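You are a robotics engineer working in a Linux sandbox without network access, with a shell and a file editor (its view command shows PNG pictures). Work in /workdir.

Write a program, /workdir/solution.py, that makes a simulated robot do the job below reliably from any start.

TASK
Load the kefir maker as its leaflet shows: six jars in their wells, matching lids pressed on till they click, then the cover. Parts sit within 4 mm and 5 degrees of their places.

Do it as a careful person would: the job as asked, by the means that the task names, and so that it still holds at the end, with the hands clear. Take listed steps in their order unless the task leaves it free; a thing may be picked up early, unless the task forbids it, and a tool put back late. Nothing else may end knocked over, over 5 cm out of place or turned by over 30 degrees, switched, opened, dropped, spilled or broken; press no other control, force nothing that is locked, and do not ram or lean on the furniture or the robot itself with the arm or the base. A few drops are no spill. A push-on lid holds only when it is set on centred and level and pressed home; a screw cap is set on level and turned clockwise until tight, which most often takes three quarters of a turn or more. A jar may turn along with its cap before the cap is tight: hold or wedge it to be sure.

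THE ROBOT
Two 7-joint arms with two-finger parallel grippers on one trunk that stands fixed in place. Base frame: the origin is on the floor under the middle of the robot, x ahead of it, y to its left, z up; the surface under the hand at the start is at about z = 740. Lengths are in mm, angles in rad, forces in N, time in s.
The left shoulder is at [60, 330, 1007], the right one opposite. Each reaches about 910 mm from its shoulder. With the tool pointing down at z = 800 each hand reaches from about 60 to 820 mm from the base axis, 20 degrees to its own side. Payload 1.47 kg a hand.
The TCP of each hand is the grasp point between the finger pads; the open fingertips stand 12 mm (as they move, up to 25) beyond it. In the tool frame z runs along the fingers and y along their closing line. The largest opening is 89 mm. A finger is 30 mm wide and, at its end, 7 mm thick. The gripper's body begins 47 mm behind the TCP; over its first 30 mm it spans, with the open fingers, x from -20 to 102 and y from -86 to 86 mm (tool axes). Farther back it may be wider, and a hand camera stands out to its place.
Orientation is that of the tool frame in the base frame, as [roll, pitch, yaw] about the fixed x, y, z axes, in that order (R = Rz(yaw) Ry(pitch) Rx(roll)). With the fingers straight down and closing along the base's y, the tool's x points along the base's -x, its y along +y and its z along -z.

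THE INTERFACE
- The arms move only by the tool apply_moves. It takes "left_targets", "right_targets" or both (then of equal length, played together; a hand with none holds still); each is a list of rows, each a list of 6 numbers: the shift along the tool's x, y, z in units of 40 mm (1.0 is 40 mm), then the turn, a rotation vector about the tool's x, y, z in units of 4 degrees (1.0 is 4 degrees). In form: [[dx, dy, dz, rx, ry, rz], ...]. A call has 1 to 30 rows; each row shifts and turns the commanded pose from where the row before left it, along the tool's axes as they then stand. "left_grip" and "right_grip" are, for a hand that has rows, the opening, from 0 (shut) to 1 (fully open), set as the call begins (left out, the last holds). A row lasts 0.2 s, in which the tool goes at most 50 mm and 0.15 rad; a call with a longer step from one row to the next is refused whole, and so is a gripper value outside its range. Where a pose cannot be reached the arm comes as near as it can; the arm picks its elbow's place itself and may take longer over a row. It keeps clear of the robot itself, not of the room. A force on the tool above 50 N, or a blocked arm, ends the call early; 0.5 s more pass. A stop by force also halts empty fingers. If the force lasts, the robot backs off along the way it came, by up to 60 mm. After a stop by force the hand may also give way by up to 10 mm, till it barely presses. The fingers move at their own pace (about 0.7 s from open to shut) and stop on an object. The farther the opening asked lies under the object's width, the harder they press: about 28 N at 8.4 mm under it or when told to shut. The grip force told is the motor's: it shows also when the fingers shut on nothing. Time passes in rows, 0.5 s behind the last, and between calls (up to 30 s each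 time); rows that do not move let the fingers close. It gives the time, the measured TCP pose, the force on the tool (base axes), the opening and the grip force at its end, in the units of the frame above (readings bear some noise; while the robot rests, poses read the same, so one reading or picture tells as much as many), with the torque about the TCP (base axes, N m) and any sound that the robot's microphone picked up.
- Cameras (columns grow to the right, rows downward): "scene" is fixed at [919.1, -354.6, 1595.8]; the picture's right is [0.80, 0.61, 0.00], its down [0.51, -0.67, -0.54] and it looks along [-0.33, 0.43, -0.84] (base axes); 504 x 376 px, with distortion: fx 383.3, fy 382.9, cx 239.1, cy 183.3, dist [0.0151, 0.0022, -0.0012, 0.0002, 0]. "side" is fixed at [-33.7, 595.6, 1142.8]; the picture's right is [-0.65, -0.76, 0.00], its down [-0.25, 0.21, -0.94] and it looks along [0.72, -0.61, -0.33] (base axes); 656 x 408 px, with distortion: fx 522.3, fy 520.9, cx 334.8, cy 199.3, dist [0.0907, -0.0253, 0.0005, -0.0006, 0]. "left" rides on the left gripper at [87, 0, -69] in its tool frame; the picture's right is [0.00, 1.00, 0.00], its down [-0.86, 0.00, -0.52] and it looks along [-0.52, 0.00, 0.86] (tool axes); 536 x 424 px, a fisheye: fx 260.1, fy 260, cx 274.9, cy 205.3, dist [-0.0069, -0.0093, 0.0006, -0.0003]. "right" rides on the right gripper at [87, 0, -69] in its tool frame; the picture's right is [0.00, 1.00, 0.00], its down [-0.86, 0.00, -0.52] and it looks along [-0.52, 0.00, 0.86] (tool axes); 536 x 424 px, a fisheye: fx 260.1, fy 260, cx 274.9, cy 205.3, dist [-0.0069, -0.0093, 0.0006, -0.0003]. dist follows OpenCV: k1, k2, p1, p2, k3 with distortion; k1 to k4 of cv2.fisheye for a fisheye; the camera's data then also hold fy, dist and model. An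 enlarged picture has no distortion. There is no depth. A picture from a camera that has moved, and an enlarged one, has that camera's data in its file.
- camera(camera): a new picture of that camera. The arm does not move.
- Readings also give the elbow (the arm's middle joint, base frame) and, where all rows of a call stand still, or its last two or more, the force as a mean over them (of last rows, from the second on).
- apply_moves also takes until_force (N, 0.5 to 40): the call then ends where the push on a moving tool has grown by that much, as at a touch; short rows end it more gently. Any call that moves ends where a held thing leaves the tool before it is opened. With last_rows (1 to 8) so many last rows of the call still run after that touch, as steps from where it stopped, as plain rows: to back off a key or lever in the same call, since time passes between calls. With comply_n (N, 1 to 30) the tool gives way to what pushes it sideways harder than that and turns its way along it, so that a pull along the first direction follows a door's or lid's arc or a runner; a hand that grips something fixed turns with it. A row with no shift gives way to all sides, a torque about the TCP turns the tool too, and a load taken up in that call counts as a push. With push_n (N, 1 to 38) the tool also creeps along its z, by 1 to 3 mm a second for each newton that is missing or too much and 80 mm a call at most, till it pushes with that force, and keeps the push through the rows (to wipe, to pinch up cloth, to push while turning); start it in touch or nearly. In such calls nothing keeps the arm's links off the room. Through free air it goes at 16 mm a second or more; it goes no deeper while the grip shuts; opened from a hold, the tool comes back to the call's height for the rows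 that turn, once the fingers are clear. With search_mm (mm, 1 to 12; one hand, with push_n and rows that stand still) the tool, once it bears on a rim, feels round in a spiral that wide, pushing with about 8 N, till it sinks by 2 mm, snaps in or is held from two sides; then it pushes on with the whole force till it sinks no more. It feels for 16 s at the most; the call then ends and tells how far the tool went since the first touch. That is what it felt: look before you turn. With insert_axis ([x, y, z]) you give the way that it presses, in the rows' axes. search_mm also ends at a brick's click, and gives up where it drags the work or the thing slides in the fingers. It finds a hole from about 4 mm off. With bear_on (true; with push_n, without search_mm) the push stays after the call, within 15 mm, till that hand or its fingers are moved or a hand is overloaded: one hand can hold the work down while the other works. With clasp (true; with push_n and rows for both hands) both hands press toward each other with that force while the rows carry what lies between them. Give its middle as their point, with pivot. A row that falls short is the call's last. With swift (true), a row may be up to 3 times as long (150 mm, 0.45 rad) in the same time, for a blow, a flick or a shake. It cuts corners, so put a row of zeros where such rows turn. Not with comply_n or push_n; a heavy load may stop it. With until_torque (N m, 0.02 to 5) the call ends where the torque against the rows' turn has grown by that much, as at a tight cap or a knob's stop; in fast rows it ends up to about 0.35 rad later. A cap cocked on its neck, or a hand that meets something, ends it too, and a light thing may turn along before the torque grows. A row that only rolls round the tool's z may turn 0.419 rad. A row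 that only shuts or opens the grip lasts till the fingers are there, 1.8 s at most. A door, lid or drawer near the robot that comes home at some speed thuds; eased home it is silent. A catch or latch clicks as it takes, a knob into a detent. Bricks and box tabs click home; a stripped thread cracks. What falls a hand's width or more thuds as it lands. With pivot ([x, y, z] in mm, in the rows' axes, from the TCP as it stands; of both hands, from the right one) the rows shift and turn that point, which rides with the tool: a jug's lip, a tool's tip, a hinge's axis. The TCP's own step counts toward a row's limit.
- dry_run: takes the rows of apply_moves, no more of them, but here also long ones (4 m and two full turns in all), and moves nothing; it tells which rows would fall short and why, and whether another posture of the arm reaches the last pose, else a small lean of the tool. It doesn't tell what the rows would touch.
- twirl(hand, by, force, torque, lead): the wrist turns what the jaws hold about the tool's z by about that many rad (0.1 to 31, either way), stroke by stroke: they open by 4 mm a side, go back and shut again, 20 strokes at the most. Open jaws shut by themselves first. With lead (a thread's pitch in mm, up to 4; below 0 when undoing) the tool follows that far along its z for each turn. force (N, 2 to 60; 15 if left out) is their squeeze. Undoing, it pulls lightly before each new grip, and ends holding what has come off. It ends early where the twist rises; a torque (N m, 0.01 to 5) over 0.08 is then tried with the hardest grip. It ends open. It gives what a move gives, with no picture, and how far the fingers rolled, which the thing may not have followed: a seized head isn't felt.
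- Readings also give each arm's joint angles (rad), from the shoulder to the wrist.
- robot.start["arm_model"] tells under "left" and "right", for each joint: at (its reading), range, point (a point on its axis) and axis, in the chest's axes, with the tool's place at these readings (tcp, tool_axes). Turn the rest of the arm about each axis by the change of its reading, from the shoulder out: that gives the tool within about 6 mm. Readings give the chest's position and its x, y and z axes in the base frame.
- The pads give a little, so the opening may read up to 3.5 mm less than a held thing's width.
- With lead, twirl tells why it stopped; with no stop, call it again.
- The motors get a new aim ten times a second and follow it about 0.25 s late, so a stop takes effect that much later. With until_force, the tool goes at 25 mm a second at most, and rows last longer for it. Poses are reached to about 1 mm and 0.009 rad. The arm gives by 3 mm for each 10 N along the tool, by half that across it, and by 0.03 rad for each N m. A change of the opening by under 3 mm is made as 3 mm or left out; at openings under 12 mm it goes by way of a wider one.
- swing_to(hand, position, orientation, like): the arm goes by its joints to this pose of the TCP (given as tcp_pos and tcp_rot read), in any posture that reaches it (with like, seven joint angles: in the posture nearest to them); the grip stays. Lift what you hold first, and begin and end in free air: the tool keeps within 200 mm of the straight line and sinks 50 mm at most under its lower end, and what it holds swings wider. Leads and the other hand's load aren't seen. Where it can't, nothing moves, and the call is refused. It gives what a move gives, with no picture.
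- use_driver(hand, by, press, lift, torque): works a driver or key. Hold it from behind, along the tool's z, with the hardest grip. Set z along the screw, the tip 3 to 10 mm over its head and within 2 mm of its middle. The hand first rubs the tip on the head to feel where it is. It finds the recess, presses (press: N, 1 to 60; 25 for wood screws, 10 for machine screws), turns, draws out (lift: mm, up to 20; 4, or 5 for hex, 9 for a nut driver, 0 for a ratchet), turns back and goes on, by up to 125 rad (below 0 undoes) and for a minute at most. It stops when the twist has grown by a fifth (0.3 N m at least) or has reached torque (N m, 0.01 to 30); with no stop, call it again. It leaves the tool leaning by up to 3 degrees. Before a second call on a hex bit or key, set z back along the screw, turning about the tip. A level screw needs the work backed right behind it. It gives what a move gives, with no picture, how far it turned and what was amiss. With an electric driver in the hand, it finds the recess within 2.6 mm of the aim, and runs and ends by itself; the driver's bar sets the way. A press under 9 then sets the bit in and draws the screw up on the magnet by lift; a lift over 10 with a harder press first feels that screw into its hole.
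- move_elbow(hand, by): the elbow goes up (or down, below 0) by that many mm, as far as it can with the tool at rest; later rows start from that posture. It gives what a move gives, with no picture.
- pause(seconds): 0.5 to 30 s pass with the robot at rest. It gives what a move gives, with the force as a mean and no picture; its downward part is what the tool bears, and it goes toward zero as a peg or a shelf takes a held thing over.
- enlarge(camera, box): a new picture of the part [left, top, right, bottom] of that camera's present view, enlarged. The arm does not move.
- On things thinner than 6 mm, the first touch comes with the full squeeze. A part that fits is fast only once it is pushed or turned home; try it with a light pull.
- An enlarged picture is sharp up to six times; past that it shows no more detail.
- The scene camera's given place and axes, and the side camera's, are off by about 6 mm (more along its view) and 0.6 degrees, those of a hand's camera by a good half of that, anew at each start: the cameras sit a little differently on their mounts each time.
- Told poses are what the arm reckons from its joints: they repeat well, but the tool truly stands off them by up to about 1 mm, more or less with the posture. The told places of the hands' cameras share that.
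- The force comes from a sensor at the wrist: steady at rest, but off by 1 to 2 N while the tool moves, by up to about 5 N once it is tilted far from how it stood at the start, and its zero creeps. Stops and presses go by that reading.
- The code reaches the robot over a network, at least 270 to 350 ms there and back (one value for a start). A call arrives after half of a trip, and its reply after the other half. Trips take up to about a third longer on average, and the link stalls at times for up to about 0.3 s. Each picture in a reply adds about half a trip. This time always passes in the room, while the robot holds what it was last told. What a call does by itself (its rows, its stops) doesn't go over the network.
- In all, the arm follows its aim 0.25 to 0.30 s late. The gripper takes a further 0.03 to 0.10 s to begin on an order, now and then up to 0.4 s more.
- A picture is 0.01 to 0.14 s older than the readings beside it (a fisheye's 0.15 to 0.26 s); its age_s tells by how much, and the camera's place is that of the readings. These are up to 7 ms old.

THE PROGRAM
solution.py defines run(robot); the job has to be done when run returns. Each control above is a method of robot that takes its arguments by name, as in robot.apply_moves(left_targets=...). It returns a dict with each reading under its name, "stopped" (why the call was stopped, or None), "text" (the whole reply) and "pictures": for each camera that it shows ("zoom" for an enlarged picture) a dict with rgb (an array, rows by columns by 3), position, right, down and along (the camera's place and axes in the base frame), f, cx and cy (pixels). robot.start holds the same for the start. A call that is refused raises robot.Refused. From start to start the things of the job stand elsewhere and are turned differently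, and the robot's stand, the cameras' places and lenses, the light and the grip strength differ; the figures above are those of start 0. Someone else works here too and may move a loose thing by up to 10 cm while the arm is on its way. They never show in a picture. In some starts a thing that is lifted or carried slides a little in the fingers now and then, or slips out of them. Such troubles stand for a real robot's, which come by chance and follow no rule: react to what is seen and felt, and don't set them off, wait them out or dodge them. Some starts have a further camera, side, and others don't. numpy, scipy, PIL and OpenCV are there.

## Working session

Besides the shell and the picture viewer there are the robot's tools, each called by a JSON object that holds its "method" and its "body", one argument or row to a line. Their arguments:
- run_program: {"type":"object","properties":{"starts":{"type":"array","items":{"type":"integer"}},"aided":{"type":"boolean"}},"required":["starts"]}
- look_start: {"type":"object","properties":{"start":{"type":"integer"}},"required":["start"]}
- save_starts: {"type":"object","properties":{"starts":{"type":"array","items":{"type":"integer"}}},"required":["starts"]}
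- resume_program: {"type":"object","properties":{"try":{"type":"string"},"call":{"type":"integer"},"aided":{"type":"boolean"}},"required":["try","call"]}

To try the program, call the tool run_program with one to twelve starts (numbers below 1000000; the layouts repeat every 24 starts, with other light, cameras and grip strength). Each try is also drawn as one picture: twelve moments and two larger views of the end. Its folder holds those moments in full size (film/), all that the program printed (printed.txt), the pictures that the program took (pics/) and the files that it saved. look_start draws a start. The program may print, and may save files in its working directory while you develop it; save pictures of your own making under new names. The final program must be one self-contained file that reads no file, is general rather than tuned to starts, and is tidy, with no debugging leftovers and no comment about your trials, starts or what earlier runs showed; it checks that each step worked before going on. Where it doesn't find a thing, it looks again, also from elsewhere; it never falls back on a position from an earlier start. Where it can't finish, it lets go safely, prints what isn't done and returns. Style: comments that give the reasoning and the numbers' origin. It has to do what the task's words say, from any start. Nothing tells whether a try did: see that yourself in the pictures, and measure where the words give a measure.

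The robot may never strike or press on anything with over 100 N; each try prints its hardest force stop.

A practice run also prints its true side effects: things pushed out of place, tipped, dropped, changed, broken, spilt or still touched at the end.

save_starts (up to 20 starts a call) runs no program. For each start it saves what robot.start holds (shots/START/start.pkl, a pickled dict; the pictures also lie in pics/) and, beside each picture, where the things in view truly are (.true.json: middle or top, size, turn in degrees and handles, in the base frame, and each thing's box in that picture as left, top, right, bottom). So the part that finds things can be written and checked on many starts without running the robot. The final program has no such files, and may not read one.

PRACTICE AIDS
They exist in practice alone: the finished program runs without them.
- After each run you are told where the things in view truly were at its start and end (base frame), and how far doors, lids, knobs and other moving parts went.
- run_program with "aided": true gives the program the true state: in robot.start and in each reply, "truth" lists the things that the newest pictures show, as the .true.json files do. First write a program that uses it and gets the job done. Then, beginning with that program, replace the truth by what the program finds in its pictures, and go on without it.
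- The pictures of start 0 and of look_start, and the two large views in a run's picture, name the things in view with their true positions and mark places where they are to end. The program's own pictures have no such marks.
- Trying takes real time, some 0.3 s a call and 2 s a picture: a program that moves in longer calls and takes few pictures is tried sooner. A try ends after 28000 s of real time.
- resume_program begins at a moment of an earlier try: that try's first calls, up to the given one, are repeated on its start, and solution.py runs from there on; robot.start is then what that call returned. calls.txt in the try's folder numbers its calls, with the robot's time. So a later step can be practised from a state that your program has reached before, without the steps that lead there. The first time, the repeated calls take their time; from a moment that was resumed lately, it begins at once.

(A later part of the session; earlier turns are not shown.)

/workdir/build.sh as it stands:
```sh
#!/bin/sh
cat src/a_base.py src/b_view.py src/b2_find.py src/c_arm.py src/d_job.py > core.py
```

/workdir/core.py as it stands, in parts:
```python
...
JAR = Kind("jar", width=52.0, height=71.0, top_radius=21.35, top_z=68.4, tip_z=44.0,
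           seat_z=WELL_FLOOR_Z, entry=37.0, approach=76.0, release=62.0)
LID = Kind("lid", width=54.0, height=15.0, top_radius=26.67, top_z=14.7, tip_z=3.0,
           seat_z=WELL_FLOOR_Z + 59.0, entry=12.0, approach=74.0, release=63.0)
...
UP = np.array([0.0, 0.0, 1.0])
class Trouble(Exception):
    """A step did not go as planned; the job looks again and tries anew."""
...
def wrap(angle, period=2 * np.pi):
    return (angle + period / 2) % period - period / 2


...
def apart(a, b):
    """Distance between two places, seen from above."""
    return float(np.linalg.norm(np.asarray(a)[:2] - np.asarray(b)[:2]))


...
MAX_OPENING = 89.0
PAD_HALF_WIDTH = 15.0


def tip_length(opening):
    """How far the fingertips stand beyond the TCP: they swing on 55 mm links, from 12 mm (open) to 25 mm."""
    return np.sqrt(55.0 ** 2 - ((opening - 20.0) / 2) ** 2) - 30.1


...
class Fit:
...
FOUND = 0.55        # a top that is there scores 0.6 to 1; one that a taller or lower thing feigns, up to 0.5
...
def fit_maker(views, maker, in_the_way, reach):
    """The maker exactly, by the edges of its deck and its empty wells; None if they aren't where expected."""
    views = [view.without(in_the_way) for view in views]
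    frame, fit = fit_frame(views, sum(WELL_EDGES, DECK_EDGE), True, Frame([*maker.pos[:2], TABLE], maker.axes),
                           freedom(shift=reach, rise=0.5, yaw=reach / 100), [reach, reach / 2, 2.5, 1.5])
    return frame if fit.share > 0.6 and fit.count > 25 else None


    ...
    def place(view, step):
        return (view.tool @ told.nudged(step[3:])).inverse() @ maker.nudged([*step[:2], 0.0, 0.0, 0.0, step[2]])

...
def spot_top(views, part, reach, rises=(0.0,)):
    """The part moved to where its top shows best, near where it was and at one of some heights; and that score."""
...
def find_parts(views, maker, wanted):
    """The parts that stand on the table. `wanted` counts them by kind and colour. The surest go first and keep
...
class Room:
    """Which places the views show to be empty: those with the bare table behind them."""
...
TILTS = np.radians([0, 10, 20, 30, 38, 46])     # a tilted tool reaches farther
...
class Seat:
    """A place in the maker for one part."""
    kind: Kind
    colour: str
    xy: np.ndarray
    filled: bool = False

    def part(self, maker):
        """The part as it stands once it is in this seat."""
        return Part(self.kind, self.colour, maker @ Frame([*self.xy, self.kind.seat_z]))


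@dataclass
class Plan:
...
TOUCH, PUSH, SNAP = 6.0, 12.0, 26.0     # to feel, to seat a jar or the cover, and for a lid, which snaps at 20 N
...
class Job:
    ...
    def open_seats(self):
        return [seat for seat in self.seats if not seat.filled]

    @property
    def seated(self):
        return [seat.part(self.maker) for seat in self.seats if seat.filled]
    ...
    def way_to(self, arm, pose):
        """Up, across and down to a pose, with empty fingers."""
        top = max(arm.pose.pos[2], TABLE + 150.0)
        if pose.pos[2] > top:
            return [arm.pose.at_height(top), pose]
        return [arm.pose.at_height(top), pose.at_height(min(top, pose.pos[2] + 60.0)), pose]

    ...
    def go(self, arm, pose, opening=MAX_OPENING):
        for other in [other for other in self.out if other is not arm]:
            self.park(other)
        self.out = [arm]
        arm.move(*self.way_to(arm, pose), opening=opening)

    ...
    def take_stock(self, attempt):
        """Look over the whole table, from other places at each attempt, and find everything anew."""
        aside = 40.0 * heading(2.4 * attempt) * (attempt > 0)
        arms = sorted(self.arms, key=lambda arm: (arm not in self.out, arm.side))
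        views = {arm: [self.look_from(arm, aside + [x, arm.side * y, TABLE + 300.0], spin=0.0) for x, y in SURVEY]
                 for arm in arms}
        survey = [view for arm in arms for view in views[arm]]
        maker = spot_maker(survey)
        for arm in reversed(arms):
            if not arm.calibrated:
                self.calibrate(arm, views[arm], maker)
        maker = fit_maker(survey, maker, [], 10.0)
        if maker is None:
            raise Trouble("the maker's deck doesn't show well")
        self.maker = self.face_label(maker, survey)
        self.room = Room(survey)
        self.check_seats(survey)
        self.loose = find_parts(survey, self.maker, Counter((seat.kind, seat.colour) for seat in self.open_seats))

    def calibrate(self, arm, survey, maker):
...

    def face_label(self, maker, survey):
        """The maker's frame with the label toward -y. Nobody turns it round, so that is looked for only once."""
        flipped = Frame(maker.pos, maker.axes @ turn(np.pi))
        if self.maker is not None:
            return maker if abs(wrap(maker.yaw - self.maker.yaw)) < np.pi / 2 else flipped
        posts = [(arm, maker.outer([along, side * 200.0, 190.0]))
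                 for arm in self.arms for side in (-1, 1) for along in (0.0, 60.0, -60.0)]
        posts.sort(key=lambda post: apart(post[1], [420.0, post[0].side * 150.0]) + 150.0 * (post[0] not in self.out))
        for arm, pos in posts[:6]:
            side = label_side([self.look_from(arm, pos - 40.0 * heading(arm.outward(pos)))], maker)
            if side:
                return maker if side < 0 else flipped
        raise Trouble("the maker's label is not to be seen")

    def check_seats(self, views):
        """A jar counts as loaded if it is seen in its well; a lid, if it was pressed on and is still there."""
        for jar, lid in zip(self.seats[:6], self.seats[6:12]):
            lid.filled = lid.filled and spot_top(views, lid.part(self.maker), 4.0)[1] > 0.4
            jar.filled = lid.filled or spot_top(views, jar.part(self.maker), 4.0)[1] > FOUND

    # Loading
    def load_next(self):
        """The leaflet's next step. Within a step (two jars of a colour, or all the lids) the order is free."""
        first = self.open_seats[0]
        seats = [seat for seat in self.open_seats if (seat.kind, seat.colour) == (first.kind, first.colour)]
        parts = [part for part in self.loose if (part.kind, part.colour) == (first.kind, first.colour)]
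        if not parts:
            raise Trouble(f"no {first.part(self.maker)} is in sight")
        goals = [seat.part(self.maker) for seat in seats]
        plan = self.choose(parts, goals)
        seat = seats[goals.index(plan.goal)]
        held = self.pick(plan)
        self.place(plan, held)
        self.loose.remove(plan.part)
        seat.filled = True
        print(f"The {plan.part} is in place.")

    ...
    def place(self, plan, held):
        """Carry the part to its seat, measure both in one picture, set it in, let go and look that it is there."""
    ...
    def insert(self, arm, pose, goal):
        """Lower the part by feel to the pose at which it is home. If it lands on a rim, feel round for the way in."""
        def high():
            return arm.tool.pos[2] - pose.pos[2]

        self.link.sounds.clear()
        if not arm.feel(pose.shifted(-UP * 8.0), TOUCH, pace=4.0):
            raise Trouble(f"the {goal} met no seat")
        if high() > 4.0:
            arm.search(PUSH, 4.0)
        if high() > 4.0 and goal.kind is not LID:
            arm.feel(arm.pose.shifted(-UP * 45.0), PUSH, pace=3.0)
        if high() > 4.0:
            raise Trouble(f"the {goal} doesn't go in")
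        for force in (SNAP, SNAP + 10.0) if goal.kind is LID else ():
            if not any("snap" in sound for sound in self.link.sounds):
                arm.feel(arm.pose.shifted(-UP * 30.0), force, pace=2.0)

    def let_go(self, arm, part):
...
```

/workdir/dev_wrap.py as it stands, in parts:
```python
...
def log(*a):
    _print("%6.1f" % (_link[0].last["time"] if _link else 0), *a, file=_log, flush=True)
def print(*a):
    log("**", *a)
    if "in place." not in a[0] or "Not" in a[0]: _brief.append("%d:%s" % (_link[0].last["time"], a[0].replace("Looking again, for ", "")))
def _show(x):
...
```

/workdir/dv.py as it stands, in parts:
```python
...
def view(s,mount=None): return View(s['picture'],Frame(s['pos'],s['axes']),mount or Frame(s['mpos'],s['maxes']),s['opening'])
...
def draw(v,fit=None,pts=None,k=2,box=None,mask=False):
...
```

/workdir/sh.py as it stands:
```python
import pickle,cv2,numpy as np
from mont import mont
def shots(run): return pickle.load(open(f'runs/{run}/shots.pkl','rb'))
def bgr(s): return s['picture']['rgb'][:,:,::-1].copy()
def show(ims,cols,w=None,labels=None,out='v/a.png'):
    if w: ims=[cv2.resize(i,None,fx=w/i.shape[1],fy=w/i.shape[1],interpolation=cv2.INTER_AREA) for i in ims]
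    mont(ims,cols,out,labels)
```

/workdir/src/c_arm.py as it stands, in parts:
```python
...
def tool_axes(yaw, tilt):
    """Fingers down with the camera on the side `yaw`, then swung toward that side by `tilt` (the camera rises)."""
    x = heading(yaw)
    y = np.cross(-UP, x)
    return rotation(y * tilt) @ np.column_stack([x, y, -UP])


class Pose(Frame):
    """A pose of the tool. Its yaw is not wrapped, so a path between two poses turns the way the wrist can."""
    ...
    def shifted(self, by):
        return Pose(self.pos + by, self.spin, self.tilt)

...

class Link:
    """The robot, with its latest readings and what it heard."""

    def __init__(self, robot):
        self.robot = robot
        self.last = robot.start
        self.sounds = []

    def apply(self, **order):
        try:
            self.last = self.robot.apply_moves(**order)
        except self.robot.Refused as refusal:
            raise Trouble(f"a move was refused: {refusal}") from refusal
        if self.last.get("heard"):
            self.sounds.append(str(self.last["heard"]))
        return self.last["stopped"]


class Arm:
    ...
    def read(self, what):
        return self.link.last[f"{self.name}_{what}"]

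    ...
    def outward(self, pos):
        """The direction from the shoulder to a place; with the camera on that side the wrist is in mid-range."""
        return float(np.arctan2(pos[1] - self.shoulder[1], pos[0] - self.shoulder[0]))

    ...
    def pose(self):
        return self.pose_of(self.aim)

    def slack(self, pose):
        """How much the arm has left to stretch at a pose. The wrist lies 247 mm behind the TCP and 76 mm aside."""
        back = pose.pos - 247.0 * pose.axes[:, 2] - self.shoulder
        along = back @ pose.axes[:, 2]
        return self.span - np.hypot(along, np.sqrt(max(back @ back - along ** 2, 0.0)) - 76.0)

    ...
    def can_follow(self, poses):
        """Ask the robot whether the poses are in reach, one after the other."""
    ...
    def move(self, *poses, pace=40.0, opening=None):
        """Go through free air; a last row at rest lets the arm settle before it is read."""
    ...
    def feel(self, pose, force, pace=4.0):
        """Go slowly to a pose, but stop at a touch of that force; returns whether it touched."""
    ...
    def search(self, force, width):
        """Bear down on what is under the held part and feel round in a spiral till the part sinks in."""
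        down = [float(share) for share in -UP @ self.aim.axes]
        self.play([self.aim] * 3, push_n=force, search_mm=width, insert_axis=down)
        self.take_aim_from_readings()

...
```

View /workdir/v/a.png

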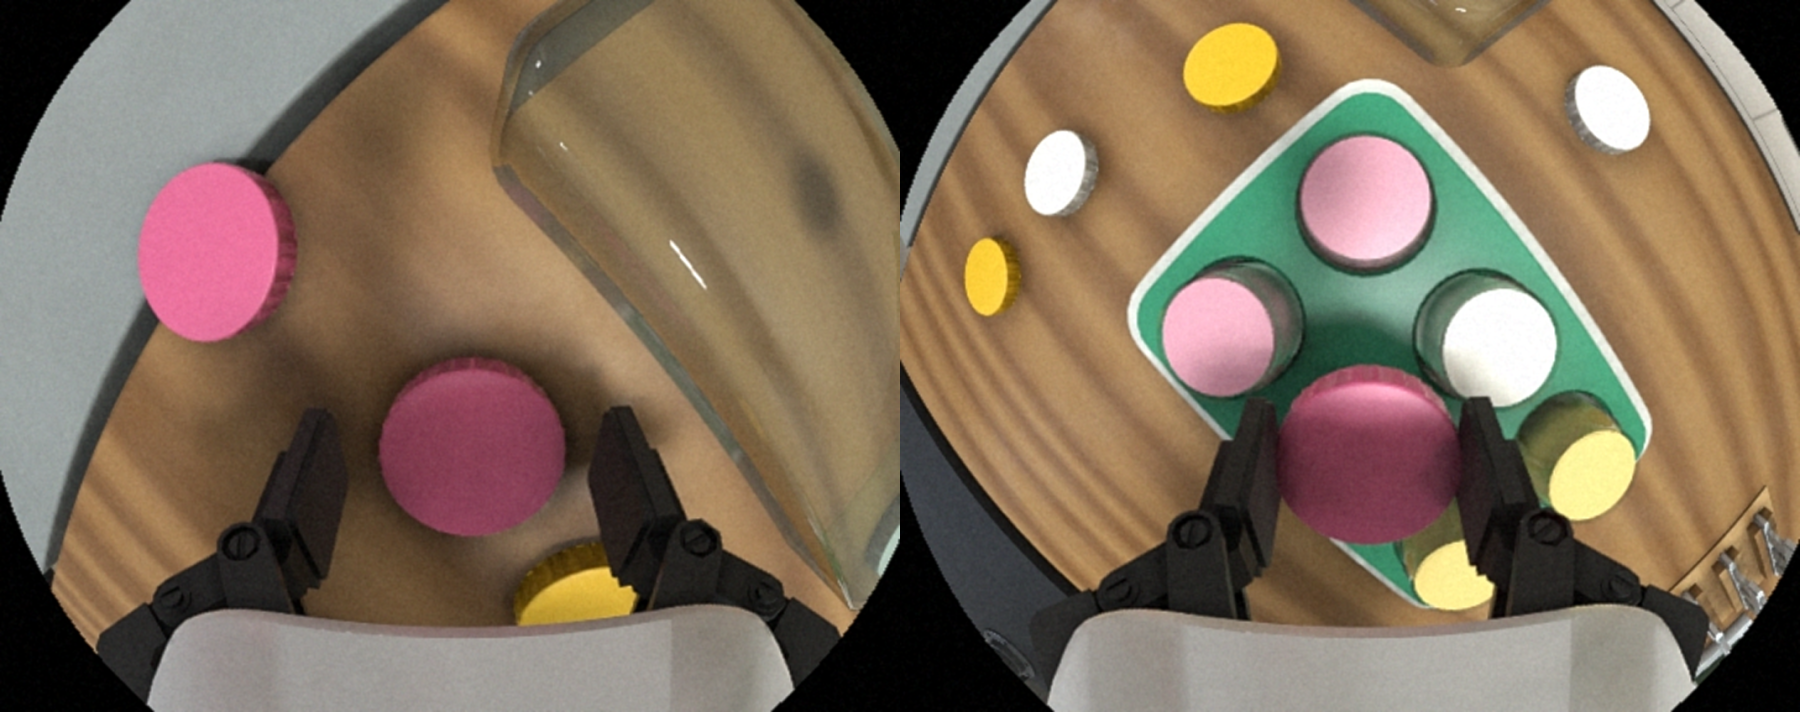

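```bash
cd /workdir; cp -r src src_v1; python3 - <<'E'
import re
def sub(f,a,b):
    s=open(f).read(); assert s.count(a)==1,(f,a,s.count(a)); open(f,'w').write(s.replace(a,b))
sub('src/c_arm.py','''class Link:''','''def pressing(spot, spin, tilt):
    """The tool pose whose fingertips, nearly shut, bear on a spot: flat if it is upright, else with their low edge."""
    corner = [-PAD_HALF_WIDTH * (tilt > 0.05), 0.0, tip_length(PRESS_OPENING)]
    return Pose(spot - tool_axes(spin, tilt) @ corner, spin, tilt)


class Link:''')
sub('src/b_view.py','''PAD_HALF_WIDTH = 15.0
''','''PRESS_OPENING = 16.0    # both fingertips then fit on a lid
PAD_HALF_WIDTH = 15.0
''')
f='src/d_job.py'
sub(f,'''    filled: bool = False

''','''    filled: bool = False
    clicked: bool = False

    @property
    def done(self):
        return self.filled and (self.clicked or self.kind is not LID)

''')
sub(f,'''if not seat.filled]

    @property
    def seated''','''if not seat.done]

    @property
    def seated''')
sub(f,'''        maker = fit_maker(survey, maker, [], 10.0)
        if maker is None:
            raise Trouble("the maker's deck doesn't show well")
        self.maker = self.face_label(maker, survey)
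        self.room = Room(survey)
        self.check_seats(survey)
        self.loose = find_parts(survey, self.maker, Counter((seat.kind, seat.colour) for seat in self.open_seats))
''','''        maker = self.face_label(maker)
        if self.maker is None or apart(maker.pos, self.maker.pos) > 8.0 or abs(wrap(maker.yaw - self.maker.yaw)) > 0.1:
            self.maker = maker
        self.maker = fit_maker(survey, self.maker, self.seated, 10.0) or self.maker
        self.room = Room(survey)
        self.check_seats(survey)
        wanted = Counter((seat.kind, seat.colour) for seat in self.seats if not seat.filled)
        self.loose = find_parts(survey, self.maker, wanted)
''')
sub(f,"def face_label(self, maker, survey):","def face_label(self, maker):")
sub(f,'''        posts = [(arm, maker.outer''','''        posts = [(arm, maker.outer''')
sub(f,'''        """A jar counts as loaded if it is seen in its well; a lid, if it was pressed on and is still there."""
        for jar, lid in zip(self.seats[:6], self.seats[6:12]):
            lid.filled = lid.filled and spot_top(views, lid.part(self.maker), 4.0)[1] > 0.4
            jar.filled = lid.filled or spot_top(views, jar.part(self.maker), 4.0)[1] > FOUND
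''','''        """See which wells hold their jars, and which of those bear their lids. A lid that clicked stays on."""
        for jar, lid in zip(self.seats[:6], self.seats[6:12]):
            bare, lidded = (spot_top(views, seat.part(self.maker), 4.0)[1] for seat in (jar, lid))
            lid.filled = lid.clicked or lidded > max(bare, FOUND)
            jar.filled = lid.filled or bare > FOUND
''')
sub(f,'''        first = self.open_seats[0]
        seats = [seat for seat in self.open_seats if (seat.kind, seat.colour) == (first.kind, first.colour)]
''','''        first = self.open_seats[0]
        seats = [seat for seat in self.open_seats if (seat.kind, seat.colour) == (first.kind, first.colour)]
        for seat in seats:
            if seat.filled:
                return self.press(seat)
''')
sub(f,'''        self.link.sounds.clear()
        if not arm.feel(pose.shifted(-UP * 8.0), TOUCH, pace=4.0):
            raise Trouble(f"the {goal} met no seat")
        if high() > 4.0:
            arm.search(PUSH, 4.0)
        if high() > 4.0 and goal.kind is not LID:
            arm.feel(arm.pose.shifted(-UP * 45.0), PUSH, pace=3.0)
        if high() > 4.0:
            raise Trouble(f"the {goal} doesn't go in")
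        for force in (SNAP, SNAP + 10.0) if goal.kind is LID else ():
            if not any("snap" in sound for sound in self.link.sounds):
                arm.feel(arm.pose.shifted(-UP * 30.0), force, pace=2.0)
''','''        if not arm.feel(pose.shifted(-UP * 14.0), TOUCH, pace=4.0):
            raise Trouble(f"the {goal} met no seat")
        if high() > 5.0:
            arm.search(PUSH, 4.0)
        if high() > 5.0 and goal.kind is JAR:
            arm.feel(arm.pose.shifted(-UP * 45.0), PUSH, pace=3.0)
        if high() > 5.0:
            raise Trouble(f"the {goal} doesn't go in")

    def press(self, seat):
        """Press a lid home with the fingertips on its middle. Held by its rim, it may slide before it snaps."""
        lid = seat.part(self.maker)
        stances = [(arm, pressing(lid.top, arm.pose.spin, tilt)) for arm in self.out for tilt in TILTS]
        stances += [(arm, pressing(lid.top, arm.outward(lid.top), tilt)) for arm in self.arms for tilt in TILTS]
        for arm, home in stances:
            above = home.shifted(UP * 20.0)
            if arm.slack(home) > 20.0 and arm.can_follow([*self.way_to(arm, above), home]):
                break
        else:
            raise Trouble(f"no hand can press the {lid}")
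        self.go(arm, home.shifted(UP * 8.0), PRESS_OPENING)
        self.link.sounds.clear()
        for force in (SNAP, SNAP + 10.0):
            arm.feel(arm.pose.shifted(-UP * 40.0), force, pace=3.0)
            seat.clicked = any("snap" in sound for sound in self.link.sounds)
            if seat.clicked:
                break
        arm.move(home.shifted(UP * 40.0), pace=25.0)
        if not seat.clicked:
            raise Trouble(f"the {lid} did not click")
        print(f"The {lid} clicked.")
''')
s=open('dev_wrap.py').read()
s=s.replace('''if "in place." not in a[0] or "Not" in a[0]:''','''if ("in place." not in a[0] and "clicked." not in a[0]) or "Not" in a[0]:''')
s=s.replace('''a[0].replace("Looking again, for ", ""))''','''a[0].replace("Looking again, for ", "")[:70])''')
open('dev_wrap.py','w').write(s)
E
sh build.sh; cat core.py dev_wrap.py > solution.py; python3 -c "import solution"; rm -f log.txt
```

```text
(no output)
```

{"method": "run_program", "body": {
  "starts": [38,39,40,41,42,43],
  "aided": true
}}

```text
start 38: the program ran to its end; ended at 558 s after 258 calls; force stops 0; side effects: none; picture: runs/014_start38/film.png
truly, at the start (base frame, mm): kefir maker middle [405.0, -66.0, 767.0], turned -3.0 degrees; kefir maker cover middle [740.0, 155.0, 782.0], turned -90.0 degrees; cherry kefir jar middle [651.0, -141.0, 775.0], turned -21.0 degrees; cherry kefir jar middle [774.0, -216.0, 775.0], turned 30.0 degrees; plain kefir jar middle [316.0, -307.0, 775.0], turned -56.0 degrees; plain kefir jar middle [636.0, -233.0, 775.0], turned -118.0 degrees; apricot kefir jar middle [768.0, -16.0, 775.0], turned 148.0 degrees; apricot kefir jar middle [593.0, -27.0, 775.0], turned -3.0 degrees; kefir jar lid middle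 [607.0, 182.0, 747.0], turned -134.0 degrees; kefir jar lid middle [518.0, 210.0, 747.0], turned 98.0 degrees; kefir jar lid middle [455.0, 107.0, 747.0], turned 161.0 degrees; kefir jar lid middle [602.0, 268.0, 747.0], turned 90.0 degrees; kefir jar lid middle [317.0, 186.0, 747.0], turned -134.0 degrees; kefir jar lid middle [588.0, 82.0, 747.0], turned 89.0 degrees; corner post middle [460.0, -412.0, 797.0], turned -90.0 degrees; corner post middle [460.0, -454.0, 797.0], turned -90.0 degrees
truly, at the end (base frame, mm): kefir maker middle [403.0, -69.0, 767.0], turned -2.0 degrees; kefir maker cover middle [402.0, -69.0, 829.0], turned 177.0 degrees; cherry kefir jar middle [330.0, -103.0, 793.0], turned -21.0 degrees; cherry kefir jar middle [333.0, -30.0, 793.0], turned 74.0 degrees; plain kefir jar middle [405.0, -33.0, 793.0], turned -41.0 degrees; plain kefir jar middle [402.0, -106.0, 793.0], turned -118.0 degrees; apricot kefir jar middle [477.0, -36.0, 793.0], turned -122.0 degrees; apricot kefir jar middle [474.0, -109.0, 793.0], turned -3.0 degrees; kefir jar lid middle [330.0, -103.0, 825.0], turned -149.0 degrees; kefir jar lid middle [333.0, -30.0, 825.0], turned 84.0 degrees; kefir jar lid middle [405.0, -33.0, 825.0], turned 161.0 degrees; kefir jar lid middle [402.0, -106.0, 825.0], turned 105.0 degrees; kefir jar lid middle [477.0, -36.0, 825.0], turned -125.0 degrees; kefir jar lid middle [474.0, -109.0, 825.0], turned 74.0 degrees; corner post middle [460.0, -454.0, 797.0], turned -90.0 degrees; corner post middle [460.0, -412.0, 797.0], turned -90.0 degrees
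123:the pink jar doesn't sit right. | 557:The kefir maker is loaded and covered.

start 39: the program ran to its end; ended at 668 s after 314 calls; force stops 0; side effects: none; picture: runs/014_start39/film.png
truly, at the start (base frame, mm): kefir maker middle [538.0, 6.0, 767.0], turned -81.0 degrees; kefir maker cover middle [737.0, 290.0, 782.0], turned 87.0 degrees; cherry kefir jar middle [742.0, -167.0, 775.0], turned 31.0 degrees; cherry kefir jar middle [353.0, -117.0, 775.0], turned 177.0 degrees; plain kefir jar middle [430.0, -196.0, 775.0], turned -14.0 degrees; plain kefir jar middle [698.0, -14.0, 775.0], turned -54.0 degrees; apricot kefir jar middle [630.0, -207.0, 775.0], turned 149.0 degrees; apricot kefir jar middle [748.0, -347.0, 775.0], turned 176.0 degrees; kefir jar lid middle [704.0, 74.0, 747.0], turned -90.0 degrees; kefir jar lid middle [528.0, 284.0, 747.0], turned 94.0 degrees; kefir jar lid middle [559.0, 199.0, 747.0], turned 161.0 degrees; kefir jar lid middle [600.0, 317.0, 747.0], turned 89.0 degrees; kefir jar lid middle [332.0, 193.0, 747.0], turned 68.0 degrees; kefir jar lid middle [787.0, 100.0, 747.0], turned 70.0 degrees; corner post middle [460.0, -362.0, 797.0], turned -90.0 degrees; corner post middle [460.0, -404.0, 797.0], turned -90.0 degrees
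truly, at the end (base frame, mm): kefir maker middle [538.0, 6.0, 767.0], turned -81.0 degrees; kefir maker cover middle [540.0, 4.0, 829.0], turned 99.0 degrees; cherry kefir jar middle [491.0, 72.0, 793.0], turned 31.0 degrees; cherry kefir jar middle [562.0, 83.0, 793.0], turned -171.0 degrees; plain kefir jar middle [501.0, 1.0, 793.0], turned -15.0 degrees; plain kefir jar middle [573.0, 12.0, 793.0], turned -47.0 degrees; apricot kefir jar middle [514.0, -71.0, 793.0], turned 149.0 degrees; apricot kefir jar middle [584.0, -59.0, 793.0], turned -119.0 degrees; kefir jar lid middle [562.0, 83.0, 825.0], turned -75.0 degrees; kefir jar lid middle [491.0, 72.0, 825.0], turned 80.0 degrees; kefir jar lid middle [573.0, 12.0, 825.0], turned 153.0 degrees; kefir jar lid middle [501.0, 1.0, 825.0], turned 104.0 degrees; kefir jar lid middle [514.0, -71.0, 825.0], turned 83.0 degrees; kefir jar lid middle [584.0, -59.0, 825.0], turned 94.0 degrees; corner post middle [460.0, -446.0, 797.0], turned -90.0 degrees; corner post middle [460.0, -488.0, 797.0], turned -90.0 degrees
235:the yellow jar is not between the fingers. | 286:the yellow jar is not between the fingers. | 600:no hand can bring a cover to its place. | 667:The kefir maker is loaded and covered.

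start 40: the program ran to its end; ended at 584 s after 286 calls; force stops 0; side effects: none; picture: runs/014_start40/film.png
truly, at the start (base frame, mm): kefir maker middle [455.0, -115.0, 767.0], turned 143.0 degrees; kefir maker cover middle [739.0, 150.0, 782.0], turned -95.0 degrees; cherry kefir jar middle [757.0, -343.0, 775.0], turned -93.0 degrees; cherry kefir jar middle [782.0, -128.0, 775.0], turned -158.0 degrees; plain kefir jar middle [617.0, -343.0, 775.0], turned 175.0 degrees; plain kefir jar middle [771.0, -216.0, 775.0], turned 11.0 degrees; apricot kefir jar middle [681.0, -198.0, 775.0], turned 171.0 degrees; apricot kefir jar middle [476.0, -330.0, 775.0], turned -47.0 degrees; kefir jar lid middle [602.0, 190.0, 747.0], turned 90.0 degrees; kefir jar lid middle [523.0, 245.0, 747.0], turned 94.0 degrees; kefir jar lid middle [423.0, 85.0, 747.0], turned 75.0 degrees; kefir jar lid middle [602.0, 262.0, 747.0], turned 92.0 degrees; kefir jar lid middle [326.0, 162.0, 747.0], turned -31.0 degrees; kefir jar lid middle [662.0, -76.0, 747.0], turned 19.0 degrees; corner post middle [460.0, -538.0, 797.0], turned -90.0 degrees; corner post middle [460.0, -496.0, 797.0], turned -90.0 degrees
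truly, at the end (base frame, mm): kefir maker middle [455.0, -119.0, 767.0], turned 141.0 degrees; kefir maker cover middle [456.0, -119.0, 829.0], turned -39.0 degrees; cherry kefir jar middle [490.0, -193.0, 793.0], turned -94.0 degrees; cherry kefir jar middle [534.0, -137.0, 793.0], turned -158.0 degrees; plain kefir jar middle [434.0, -147.0, 793.0], turned 176.0 degrees; plain kefir jar middle [479.0, -92.0, 793.0], turned 11.0 degrees; apricot kefir jar middle [377.0, -102.0, 793.0], turned 170.0 degrees; apricot kefir jar middle [422.0, -46.0, 793.0], turned -62.0 degrees; kefir jar lid middle [490.0, -193.0, 825.0], turned 53.0 degrees; kefir jar lid middle [534.0, -137.0, 825.0], turned 110.0 degrees; kefir jar lid middle [434.0, -147.0, 825.0], turned 53.0 degrees; kefir jar lid middle [479.0, -92.0, 825.0], turned 69.0 degrees; kefir jar lid middle [377.0, -102.0, 825.0], turned -32.0 degrees; kefir jar lid middle [422.0, -46.0, 825.0], turned -27.0 degrees; corner post middle [460.0, -454.0, 797.0], turned -90.0 degrees; corner post middle [460.0, -412.0, 797.0], turned -90.0 degrees
159:the pink jar doesn't sit right. | 307:no hand can bring a pink lid to its place. | 583:The kefir maker is loaded and covered.

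start 41: the program ran to its end; ended at 536 s after 269 calls; force stops 0; side effects: none; picture: runs/014_start41/film.png
truly, at the start (base frame, mm): kefir maker middle [440.0, -115.0, 767.0], turned -177.0 degrees; kefir maker cover middle [730.0, 186.0, 782.0], turned -89.0 degrees; cherry kefir jar middle [775.0, -120.0, 775.0], turned 155.0 degrees; cherry kefir jar middle [459.0, -256.0, 775.0], turned -9.0 degrees; plain kefir jar middle [668.0, -21.0, 775.0], turned 94.0 degrees; plain kefir jar middle [743.0, -272.0, 775.0], turned 161.0 degrees; apricot kefir jar middle [688.0, -149.0, 775.0], turned 63.0 degrees; apricot kefir jar middle [602.0, -262.0, 775.0], turned -97.0 degrees; kefir jar lid middle [591.0, 235.0, 747.0], turned 66.0 degrees; kefir jar lid middle [483.0, 334.0, 747.0], turned 74.0 degrees; kefir jar lid middle [491.0, 37.0, 747.0], turned -174.0 degrees; kefir jar lid middle [582.0, 318.0, 747.0], turned 86.0 degrees; kefir jar lid middle [462.0, 182.0, 747.0], turned -82.0 degrees; kefir jar lid middle [575.0, 63.0, 747.0], turned 32.0 degrees; corner post middle [460.0, -362.0, 797.0], turned -90.0 degrees; corner post middle [460.0, -404.0, 797.0], turned -90.0 degrees
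truly, at the end (base frame, mm): kefir maker middle [440.0, -115.0, 767.0], turned -177.0 degrees; kefir maker cover middle [442.0, -116.0, 829.0], turned -177.0 degrees; cherry kefir jar middle [514.0, -147.0, 793.0], turned -168.0 degrees; cherry kefir jar middle [510.0, -76.0, 793.0], turned -9.0 degrees; plain kefir jar middle [438.0, -78.0, 793.0], turned 93.0 degrees; plain kefir jar middle [442.0, -152.0, 793.0], turned -169.0 degrees; apricot kefir jar middle [370.0, -155.0, 793.0], turned 62.0 degrees; apricot kefir jar middle [367.0, -83.0, 793.0], turned -99.0 degrees; kefir jar lid middle [510.0, -76.0, 825.0], turned 65.0 degrees; kefir jar lid middle [514.0, -147.0, 825.0], turned 36.0 degrees; kefir jar lid middle [438.0, -78.0, 825.0], turned 162.0 degrees; kefir jar lid middle [442.0, -152.0, 825.0], turned 117.0 degrees; kefir jar lid middle [367.0, -83.0, 825.0], turned -93.0 degrees; kefir jar lid middle [370.0, -155.0, 825.0], turned -5.0 degrees; corner post middle [460.0, -446.0, 797.0], turned -90.0 degrees; corner post middle [460.0, -488.0, 797.0], turned -90.0 degrees
363:no hand can bring a white lid to its place. | 535:The kefir maker is loaded and covered.

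start 42: the program ran to its end; ended at 515 s after 244 calls; force stops 0; side effects: none; picture: runs/014_start42/film.png
truly, at the start (base frame, mm): kefir maker middle [550.0, -110.0, 767.0], turned -90.0 degrees; kefir maker cover middle [740.0, 105.0, 782.0], turned -90.0 degrees; cherry kefir jar middle [556.0, -287.0, 775.0], turned -175.0 degrees; cherry kefir jar middle [633.0, -340.0, 775.0], turned -74.0 degrees; plain kefir jar middle [455.0, -392.0, 775.0], turned 169.0 degrees; plain kefir jar middle [742.0, -309.0, 775.0], turned 20.0 degrees; apricot kefir jar middle [337.0, -214.0, 775.0], turned -96.0 degrees; apricot kefir jar middle [788.0, -125.0, 775.0], turned -175.0 degrees; kefir jar lid middle [732.0, -205.0, 747.0], turned 166.0 degrees; kefir jar lid middle [480.0, 208.0, 747.0], turned -14.0 degrees; kefir jar lid middle [518.0, 65.0, 747.0], turned 101.0 degrees; kefir jar lid middle [590.0, 198.0, 747.0], turned 99.0 degrees; kefir jar lid middle [608.0, 116.0, 747.0], turned 160.0 degrees; kefir jar lid middle [329.0, 23.0, 747.0], turned 130.0 degrees; corner post middle [460.0, -462.0, 797.0], turned -90.0 degrees; corner post middle [460.0, -504.0, 797.0], turned -90.0 degrees
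truly, at the end (base frame, mm): kefir maker middle [550.0, -110.0, 767.0], turned -90.0 degrees; kefir maker cover middle [549.0, -111.0, 829.0], turned -90.0 degrees; cherry kefir jar middle [515.0, -38.0, 793.0], turned 170.0 degrees; cherry kefir jar middle [587.0, -38.0, 793.0], turned -74.0 degrees; plain kefir jar middle [515.0, -109.0, 793.0], turned 169.0 degrees; plain kefir jar middle [587.0, -110.0, 793.0], turned 73.0 degrees; apricot kefir jar middle [515.0, -182.0, 793.0], turned -59.0 degrees; apricot kefir jar middle [587.0, -182.0, 793.0], turned -40.0 degrees; kefir jar lid middle [515.0, -38.0, 825.0], turned 174.0 degrees; kefir jar lid middle [587.0, -38.0, 825.0], turned -14.0 degrees; kefir jar lid middle [515.0, -109.0, 825.0], turned 78.0 degrees; kefir jar lid middle [587.0, -110.0, 825.0], turned 92.0 degrees; kefir jar lid middle [587.0, -182.0, 825.0], turned 176.0 degrees; kefir jar lid middle [515.0, -182.0, 825.0], turned 122.0 degrees; corner post middle [460.0, -462.0, 797.0], turned -90.0 degrees; corner post middle [460.0, -504.0, 797.0], turned -90.0 degrees
514:The kefir maker is loaded and covered.

start 43: the program ran to its end; ended at 675 s after 300 calls; force stops 0; side effects: none; picture: runs/014_start43/film.png
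truly, at the start (base frame, mm): kefir maker middle [529.0, -12.0, 767.0], turned -84.0 degrees; kefir maker cover middle [743.0, 182.0, 782.0], turned -91.0 degrees; cherry kefir jar middle [584.0, -220.0, 775.0], turned -174.0 degrees; cherry kefir jar middle [379.0, -163.0, 775.0], turned -153.0 degrees; plain kefir jar middle [763.0, -208.0, 775.0], turned -1.0 degrees; plain kefir jar middle [715.0, -90.0, 775.0], turned -41.0 degrees; apricot kefir jar middle [425.0, -257.0, 775.0], turned -173.0 degrees; apricot kefir jar middle [770.0, -294.0, 775.0], turned -11.0 degrees; kefir jar lid middle [673.0, 8.0, 747.0], turned 171.0 degrees; kefir jar lid middle [358.0, 302.0, 747.0], turned -75.0 degrees; kefir jar lid middle [510.0, 179.0, 747.0], turned 98.0 degrees; kefir jar lid middle [596.0, 317.0, 747.0], turned 84.0 degrees; kefir jar lid middle [596.0, 188.0, 747.0], turned 39.0 degrees; kefir jar lid middle [301.0, 117.0, 747.0], turned -24.0 degrees; corner post middle [460.0, -362.0, 797.0], turned -90.0 degrees; corner post middle [460.0, -404.0, 797.0], turned -90.0 degrees
truly, at the end (base frame, mm): kefir maker middle [530.0, -12.0, 767.0], turned -84.0 degrees; kefir maker cover middle [531.0, -12.0, 829.0], turned -84.0 degrees; cherry kefir jar middle [559.0, 64.0, 793.0], turned -172.0 degrees; cherry kefir jar middle [486.0, 56.0, 793.0], turned -160.0 degrees; plain kefir jar middle [565.0, -8.0, 793.0], turned 9.0 degrees; plain kefir jar middle [494.0, -16.0, 793.0], turned -9.0 degrees; apricot kefir jar middle [501.0, -87.0, 793.0], turned -178.0 degrees; apricot kefir jar middle [574.0, -81.0, 793.0], turned 55.0 degrees; kefir jar lid middle [559.0, 64.0, 825.0], turned 97.0 degrees; kefir jar lid middle [486.0, 56.0, 825.0], turned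 -46.0 degrees; kefir jar lid middle [494.0, -16.0, 825.0], turned 100.0 degrees; kefir jar lid middle [565.0, -8.0, 825.0], turned 123.0 degrees; kefir jar lid middle [574.0, -81.0, 825.0], turned 31.0 degrees; kefir jar lid middle [501.0, -87.0, 825.0], turned -30.0 degrees; corner post middle [460.0, -446.0, 797.0], turned -90.0 degrees; corner post middle [460.0, -488.0, 797.0], turned -90.0 degrees
210:the right arm stopped: stopped in row 5 (right hand): the held thing l | 341:the pink lid doesn't go in. | 674:The kefir maker is loaded and covered.
```

```bash
cd /workdir; cat > lg.sh <<'E'
#!/bin/sh
# lg.sh run from to
awk -v a=$2 -v b=$3 '$1>=a && $1<=b' runs/$1/log.txt | sed 's/stopped in row.*as much as was asked.*/TOUCH/; s/  */ /g; s/until_force/uf/' | cut -c1-${4:-220}
E
chmod +x lg.sh; ./lg.sh 014_start38 105 124; echo; ./lg.sh 014_start40 125 160; echo; ./lg.sh 014_start39 222 236;  ./lg.sh 014_start39 275 287; echo;  ./lg.sh 014_start43 200 215; ./lg.sh 014_start43 312 342
```

```text
 107.7 insert P[333.2 -98.3 826.6]/22/0
 109.7 r {'uf': 6.0} [334.1 -97.7 857.4] F [-0.4, -0.3, -1.2] op 52.0 27.4 TOUCH
 120.3 r {'push_n': 12.0, 'search_mm': 4.0} [ 330.5 -102.8 825.3] F [0.1, 0.2, -1.8] op 52.0 28.1 stopped in row 3 (right hand): it sank and bears again, or is held from two sides; the commanded pose is now the measured 
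 120.3 inserted [-2.7 -4.5 -1.3]
 123.6 shot 16 place
 123.6 measure [pink jar[331.5 -99. 758.3], 6.00] => pink jar[ 330.4 -102.8 758.3]
 123.6 ** Looking again, for the pink jar doesn't sit right.

 129.2 shot 19 place
 129.2 measure_held [pink jar[ 466.9 -168.6 844.9]] => pink jar[ 467.4 -168.4 844.9]
 129.2 fit_maker [F[ 456.2 -114.7 740. ]/142.6, 6.00] => F[ 456.2 -114.8 740.7]/142.7
 129.2 sight [pink jar[ 535.3 -129.8 758. ], pink jar[ 467.4 -168.4 844.9]] => pink jar[ 535.3 -129.8 758.7]
 133.8 insert P[ 534.8 -130.6 830. ]/30/20
 135.5 r {'uf': 6.0} [ 533.1 -131.3 860.2] F [-0.3, -0.2, -1.8] op 51.7 27.8 TOUCH
 154.7 r {'push_n': 12.0, 'search_mm': 4.0} [ 530.2 -136.9 829. ] F [4.3, -10.4, 8.3] op 51.1 27.8 
 154.7 inserted [-4.6 -6.3 -1. ]
 159.6 shot 20 place
 159.6 measure [pink jar[ 535.3 -129.8 758.7], 6.00] => pink jar[ 534.6 -136.2 758.7]
 159.6 ** Looking again, for the pink jar doesn't sit right.

 222.0 r {'uf': 6.0} [513.1 -70.4 825.1] F [-0.2, -0.1, -2.4] op 52.0 28.0 TOUCH
 222.0 inserted [-0.7 1.1 -0.6]
 225.4 shot 32 place
 225.4 measure [yellow jar[512.8 -71.4 758.5], 6.00] => yellow jar[513.9 -70.8 758.5]
 225.4 ** The yellow jar is in place.
 225.4 choose => plan 19 right yellow jar[ 748. -348. 740.] P[ 748. -348. 806.5]/-38/0 -> yellow jar[583.9 -60.1 758. ] P[583.9 -60.1 824.5]/-38/0
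 231.3 shot 33 pick
 231.3 measure [yellow jar[ 748. -348. 740.], 12.00] => yellow jar[ 747.6 -347.3 740. ]
 235.6 r {'uf': 6.0} [ 745.6 -346.7 807. ] F [-0.4, 0.0, -0.2] op 76.5 0.1 
 235.6 shot 34 pick
 235.6 measure [yellow jar[ 747.6 -347.3 740. ], 5.00] => None
 235.6 ** Looking again, for the yellow jar is not between the fingers.
 281.9 shot 41 pick
 281.9 measure [yellow jar[ 748. -348. 740.], 12.00] => yellow jar[ 747.8 -347.7 740. ]
 286.1 r {'uf': 6.0} [ 747.9 -348.1 806. ] F [-0.2, -0.1, 0.0] op 76.0 0.1 
 286.1 shot 42 pick
 286.1 measure [yellow jar[ 747.8 -347.7 740. ], 5.00] => None
 286.1 ** Looking again, for the yellow jar is not between the fingers.

 202.0 shot 29 pick
 202.0 measure [yellow jar[ 426. -258. 740.], 12.00] => yellow jar[ 425.2 -256.9 740. ]
 206.2 r {'uf': 6.0} [ 425.2 -258. 806.3] F [0.0, -0.1, -0.2] op 75.8 0.1 
 206.2 shot 30 pick
 206.2 measure [yellow jar[ 425.2 -256.9 740. ], 5.00] => yellow jar[ 425. -257.1 740. ]
 208.7 r {'right_grip': 0.0} [ 425.2 -257.6 806.4] F [-0.1, -0.2, -0.2] op 51.4 28.0 
 210.6 r {} [ 424.3 -257.5 899.1] F [0.1, -0.2, -0.1] op 0.0 17.4 stopped in row 5 (right hand): the held thing left the tool; the commanded pose is now the measured one
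 210.6 ** Looking again, for the right arm stopped: stopped in row 5 (right hand): the held thing left the tool; the commanded pose is now the measured one.
 313.4 shot 45 pick
 313.4 measure [pink lid[672. 8. 740.], 12.00] => pink lid[673. 8.4 740. ]
 319.2 r {'uf': 6.0} [673.9 7. 766.7] F [-0.1, 0.3, -0.2] op 74.0 0.1 
 319.2 shot 46 pick
 319.2 measure [pink lid[673. 8.4 740. ], 5.00] => pink lid[673.3 8.2 740. ]
 321.7 r {'right_grip': 0.0} [673.8 7.2 767.1] F [-0.4, 0.2, 0.0] op 53.3 27.6 
 325.6 shot 47 place
 325.6 measure_held [pink lid[510.5 -0.4 845.6]] => pink lid[514.1 3.7 851.8] lean 3.6
 325.6 fit_maker [F[528.6 -12.3 740. ]/-84.3, 6.00] => F[529.1 -12.7 740. ]/-84.3
 325.6 measure [pink jar[557.8 62.5 758. ], 4.00] => pink jar[557.7 62.4 758. ]
 325.6 sight [pink lid[557.2 63. 817. ], pink lid[514.1 3.7 851.8] lean 3.6] => pink lid[557.7 62.4 817. ]
 329.9 insert P[551.9 57.4 837.6]/53/14
 331.4 r {'uf': 6.0} [553.9 57.2 852.5] F [0.0, -0.2, -0.1] op 53.3 27.7 TOUCH
 341.1 r {'push_n': 12.0, 'search_mm': 4.0} [556.7 63.1 844.2] F [0.9, 0.0, 3.0] op 53.3 27.2 stopped in row 3 (right hand): it sank and bears again, or is held from two sides; the commanded pose is now the measured one
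 341.1 ** Looking again, for the pink lid doesn't go in.
```

```bash
cd /workdir; ./lg.sh 014_start38 88 108; ./lg.sh 014_start40 60 130 | grep -v shot; python3 - <<'E'
from dv import *
ims=[];lab=[]
for run,idx in (('014_start38',[15]),('014_start40',[19]),('014_start39',[33,34]),('014_start43',[46,47])):
    S=shots(run)
    for i in idx:
        s=S[i]; ims.append(draw(view(s),k=1)); lab.append(f'{run} {i} {s["tag"]}')
        print(run,i,s['tag'],s['pos'],[(t['name'],t['centre'],t['yaw'],t['tilt'],t['foot_top_z']) for t in s['truth'] if t['name']=='kefir maker' or t['foot_top_z'][0]>830])
show(ims,3,labels=lab)
E
```

```text
 90.4 shot 13 pick
 90.4 measure [pink jar[ 650. -140. 740.], 12.00] => pink jar[ 651.6 -141.1 740. ]
 94.6 r {'uf': 6.0} [ 652.9 -141.7 806.7] F [0.0, 0.1, 0.0] op 76.0 0.1 
 94.6 shot 14 pick
 94.6 measure [pink jar[ 651.6 -141.1 740. ], 5.00] => pink jar[ 652.1 -141.3 740. ]
 97.2 r {'right_grip': 0.0} [ 652.4 -141.3 807.4] F [-0.1, 0.3, 0.1] op 52.0 27.9 
 102.7 shot 15 place
 102.7 measure_held [pink jar[ 259.1 -128.1 845.3]] => pink jar[ 256.5 -129.1 844.4]
 102.7 fit_maker [F[404.4 -66.6 739.5]/-3.1, 6.00] => F[405.3 -66.9 740.3]/-3.1
 102.7 sight [pink jar[330.6 -98.7 757.5], pink jar[ 256.5 -129.1 844.4]] => pink jar[331.5 -99. 758.3]
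 107.7 insert P[333.2 -98.3 826.6]/22/0
 78.5 label_side [F[ 456. -112. 740.]/144.0] => -1
 78.5 fit_maker [F[ 456. -112. 740.]/144.0, 10.00] => F[ 455.2 -114.8 739.8]/142.6
 78.5 measure [cover[738.9 150.1 740. ], 6.00] => cover[738.9 150.1 740. ]
 78.5 find_parts [F[ 455.2 -114.8 739.8]/142.6] => [white lid[422. 84. 740.], yellow jar[ 476. -330. 740.], white jar[ 618. -344. 740.], white jar[ 772. -216. 740.], yellow jar[ 682. -198. 740.], pink lid[602. 190. 740.]
 78.5 choose => plan 9 right pink jar[ 758. -342. 740.] P[ 757.1 -341.6 808.8]/-22/10 -> pink jar[ 490.5 -187.1 757.8] P[ 489.6 -186.7 826.6]/-22/10
 90.2 measure [pink jar[ 758. -342. 740.], 12.00] => pink jar[ 757.9 -343.7 740. ]
 94.3 r {'uf': 6.0} [ 755.7 -343.2 810. ] F [-0.3, -0.3, -0.1] op 76.0 0.0 
 94.3 measure [pink jar[ 757.9 -343.7 740. ], 5.00] => pink jar[ 757.3 -343.3 740. ]
 96.7 r {'right_grip': 0.0} [ 755.4 -343.1 809.9] F [-0.8, -0.5, 0.0] op 52.0 27.9 
 101.9 measure_held [pink jar[ 418.4 -157.4 845.6]] => pink jar[ 418.2 -157.4 845.6]
 101.9 fit_maker [F[ 455.2 -114.8 739.8]/142.6, 6.00] => F[ 456.2 -114.7 740.7]/142.6
 101.9 sight [pink jar[ 490.5 -187.1 757.8], pink jar[ 418.2 -157.4 845.6]] => pink jar[ 491.5 -187. 758.7]
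 106.6 insert P[ 491.4 -186.3 828.6]/-22/10
 110.1 r {'uf': 6.0} [ 490.3 -186.5 827.4] F [-0.3, -0.6, -2.0] op 52.0 27.4 TOUCH
 110.1 inserted [-1.1 -0.2 -1.2]
 113.4 measure [pink jar[ 491.5 -187. 758.7], 6.00] => pink jar[ 492.9 -187.4 758.7]
 113.4 ** The pink jar is in place.
 113.4 choose => plan 21 right pink jar[ 782. -128. 740.] P[ 780.2 -129. 810.3]/30/20 -> pink jar[ 535.3 -129.8 758. ] P[ 533.5 -130.9 828.3]/30/20
 117.9 measure [pink jar[ 782. -128. 740.], 12.00] => pink jar[ 782.8 -128.8 740. ]
 122.0 r {'uf': 6.0} [ 779.9 -130.6 811.1] F [-0.4, -0.3, 0.2] op 76.0 0.0 
 122.0 measure [pink jar[ 782.8 -128.8 740. ], 5.00] => pink jar[ 782. -129.4 740. ]
 124.4 r {'right_grip': 0.0} [ 779.9 -130.6 811.3] F [-0.4, -0.1, 0.2] op 51.7 27.4 
 129.2 measure_held [pink jar[ 466.9 -168.6 844.9]] => pink jar[ 467.4 -168.4 844.9]
 129.2 fit_maker [F[ 456.2 -114.7 740. ]/142.6, 6.00] => F[ 456.2 -114.8 740.7]/142.7
 129.2 sight [pink jar[ 535.3 -129.8 758. ], pink jar[ 467.4 -168.4 844.9]] => pink jar[ 535.3 -129.8 758.7]
014_start38 15 place [ 259.3 -128.   912.7] [('kefir maker', [405.0, -66.0, 767.0], -3.0, 0, [740.0, 795.0]), ('cherry kefir jar', [258.0, -128.0, 881.0], -21.0, 0, [845.0, 917.0])]
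014_start40 19 place [ 464.8 -169.7  916.2] [('kefir maker', [455.0, -115.0, 767.0], 143.0, 0, [740.0, 795.0]), ('cherry kefir jar', [467.0, -168.0, 881.0], -158.0, 0, [846.0, 917.0])]
014_start39 33 pick [ 746.6 -347.   872.8] [('kefir maker', [538.0, 6.0, 767.0], -81.0, 0, [740.0, 795.0])]
014_start39 34 pick [ 745.6 -346.7  807. ] [('kefir maker', [538.0, 6.0, 767.0], -81.0, 0, [740.0, 795.0])]
014_start43 46 pick [673.9   7.  766.7] [('kefir maker', [529.0, -12.0, 767.0], -84.0, 0, [740.0, 795.0])]
014_start43 47 place [510.6  -0.5 872.7] [('kefir maker', [529.0, -12.0, 767.0], -84.0, 0, [740.0, 795.0]), ('kefir jar lid', [511.0, -1.0, 855.0], -173.0, 1, [847.0, 863.0])]
```

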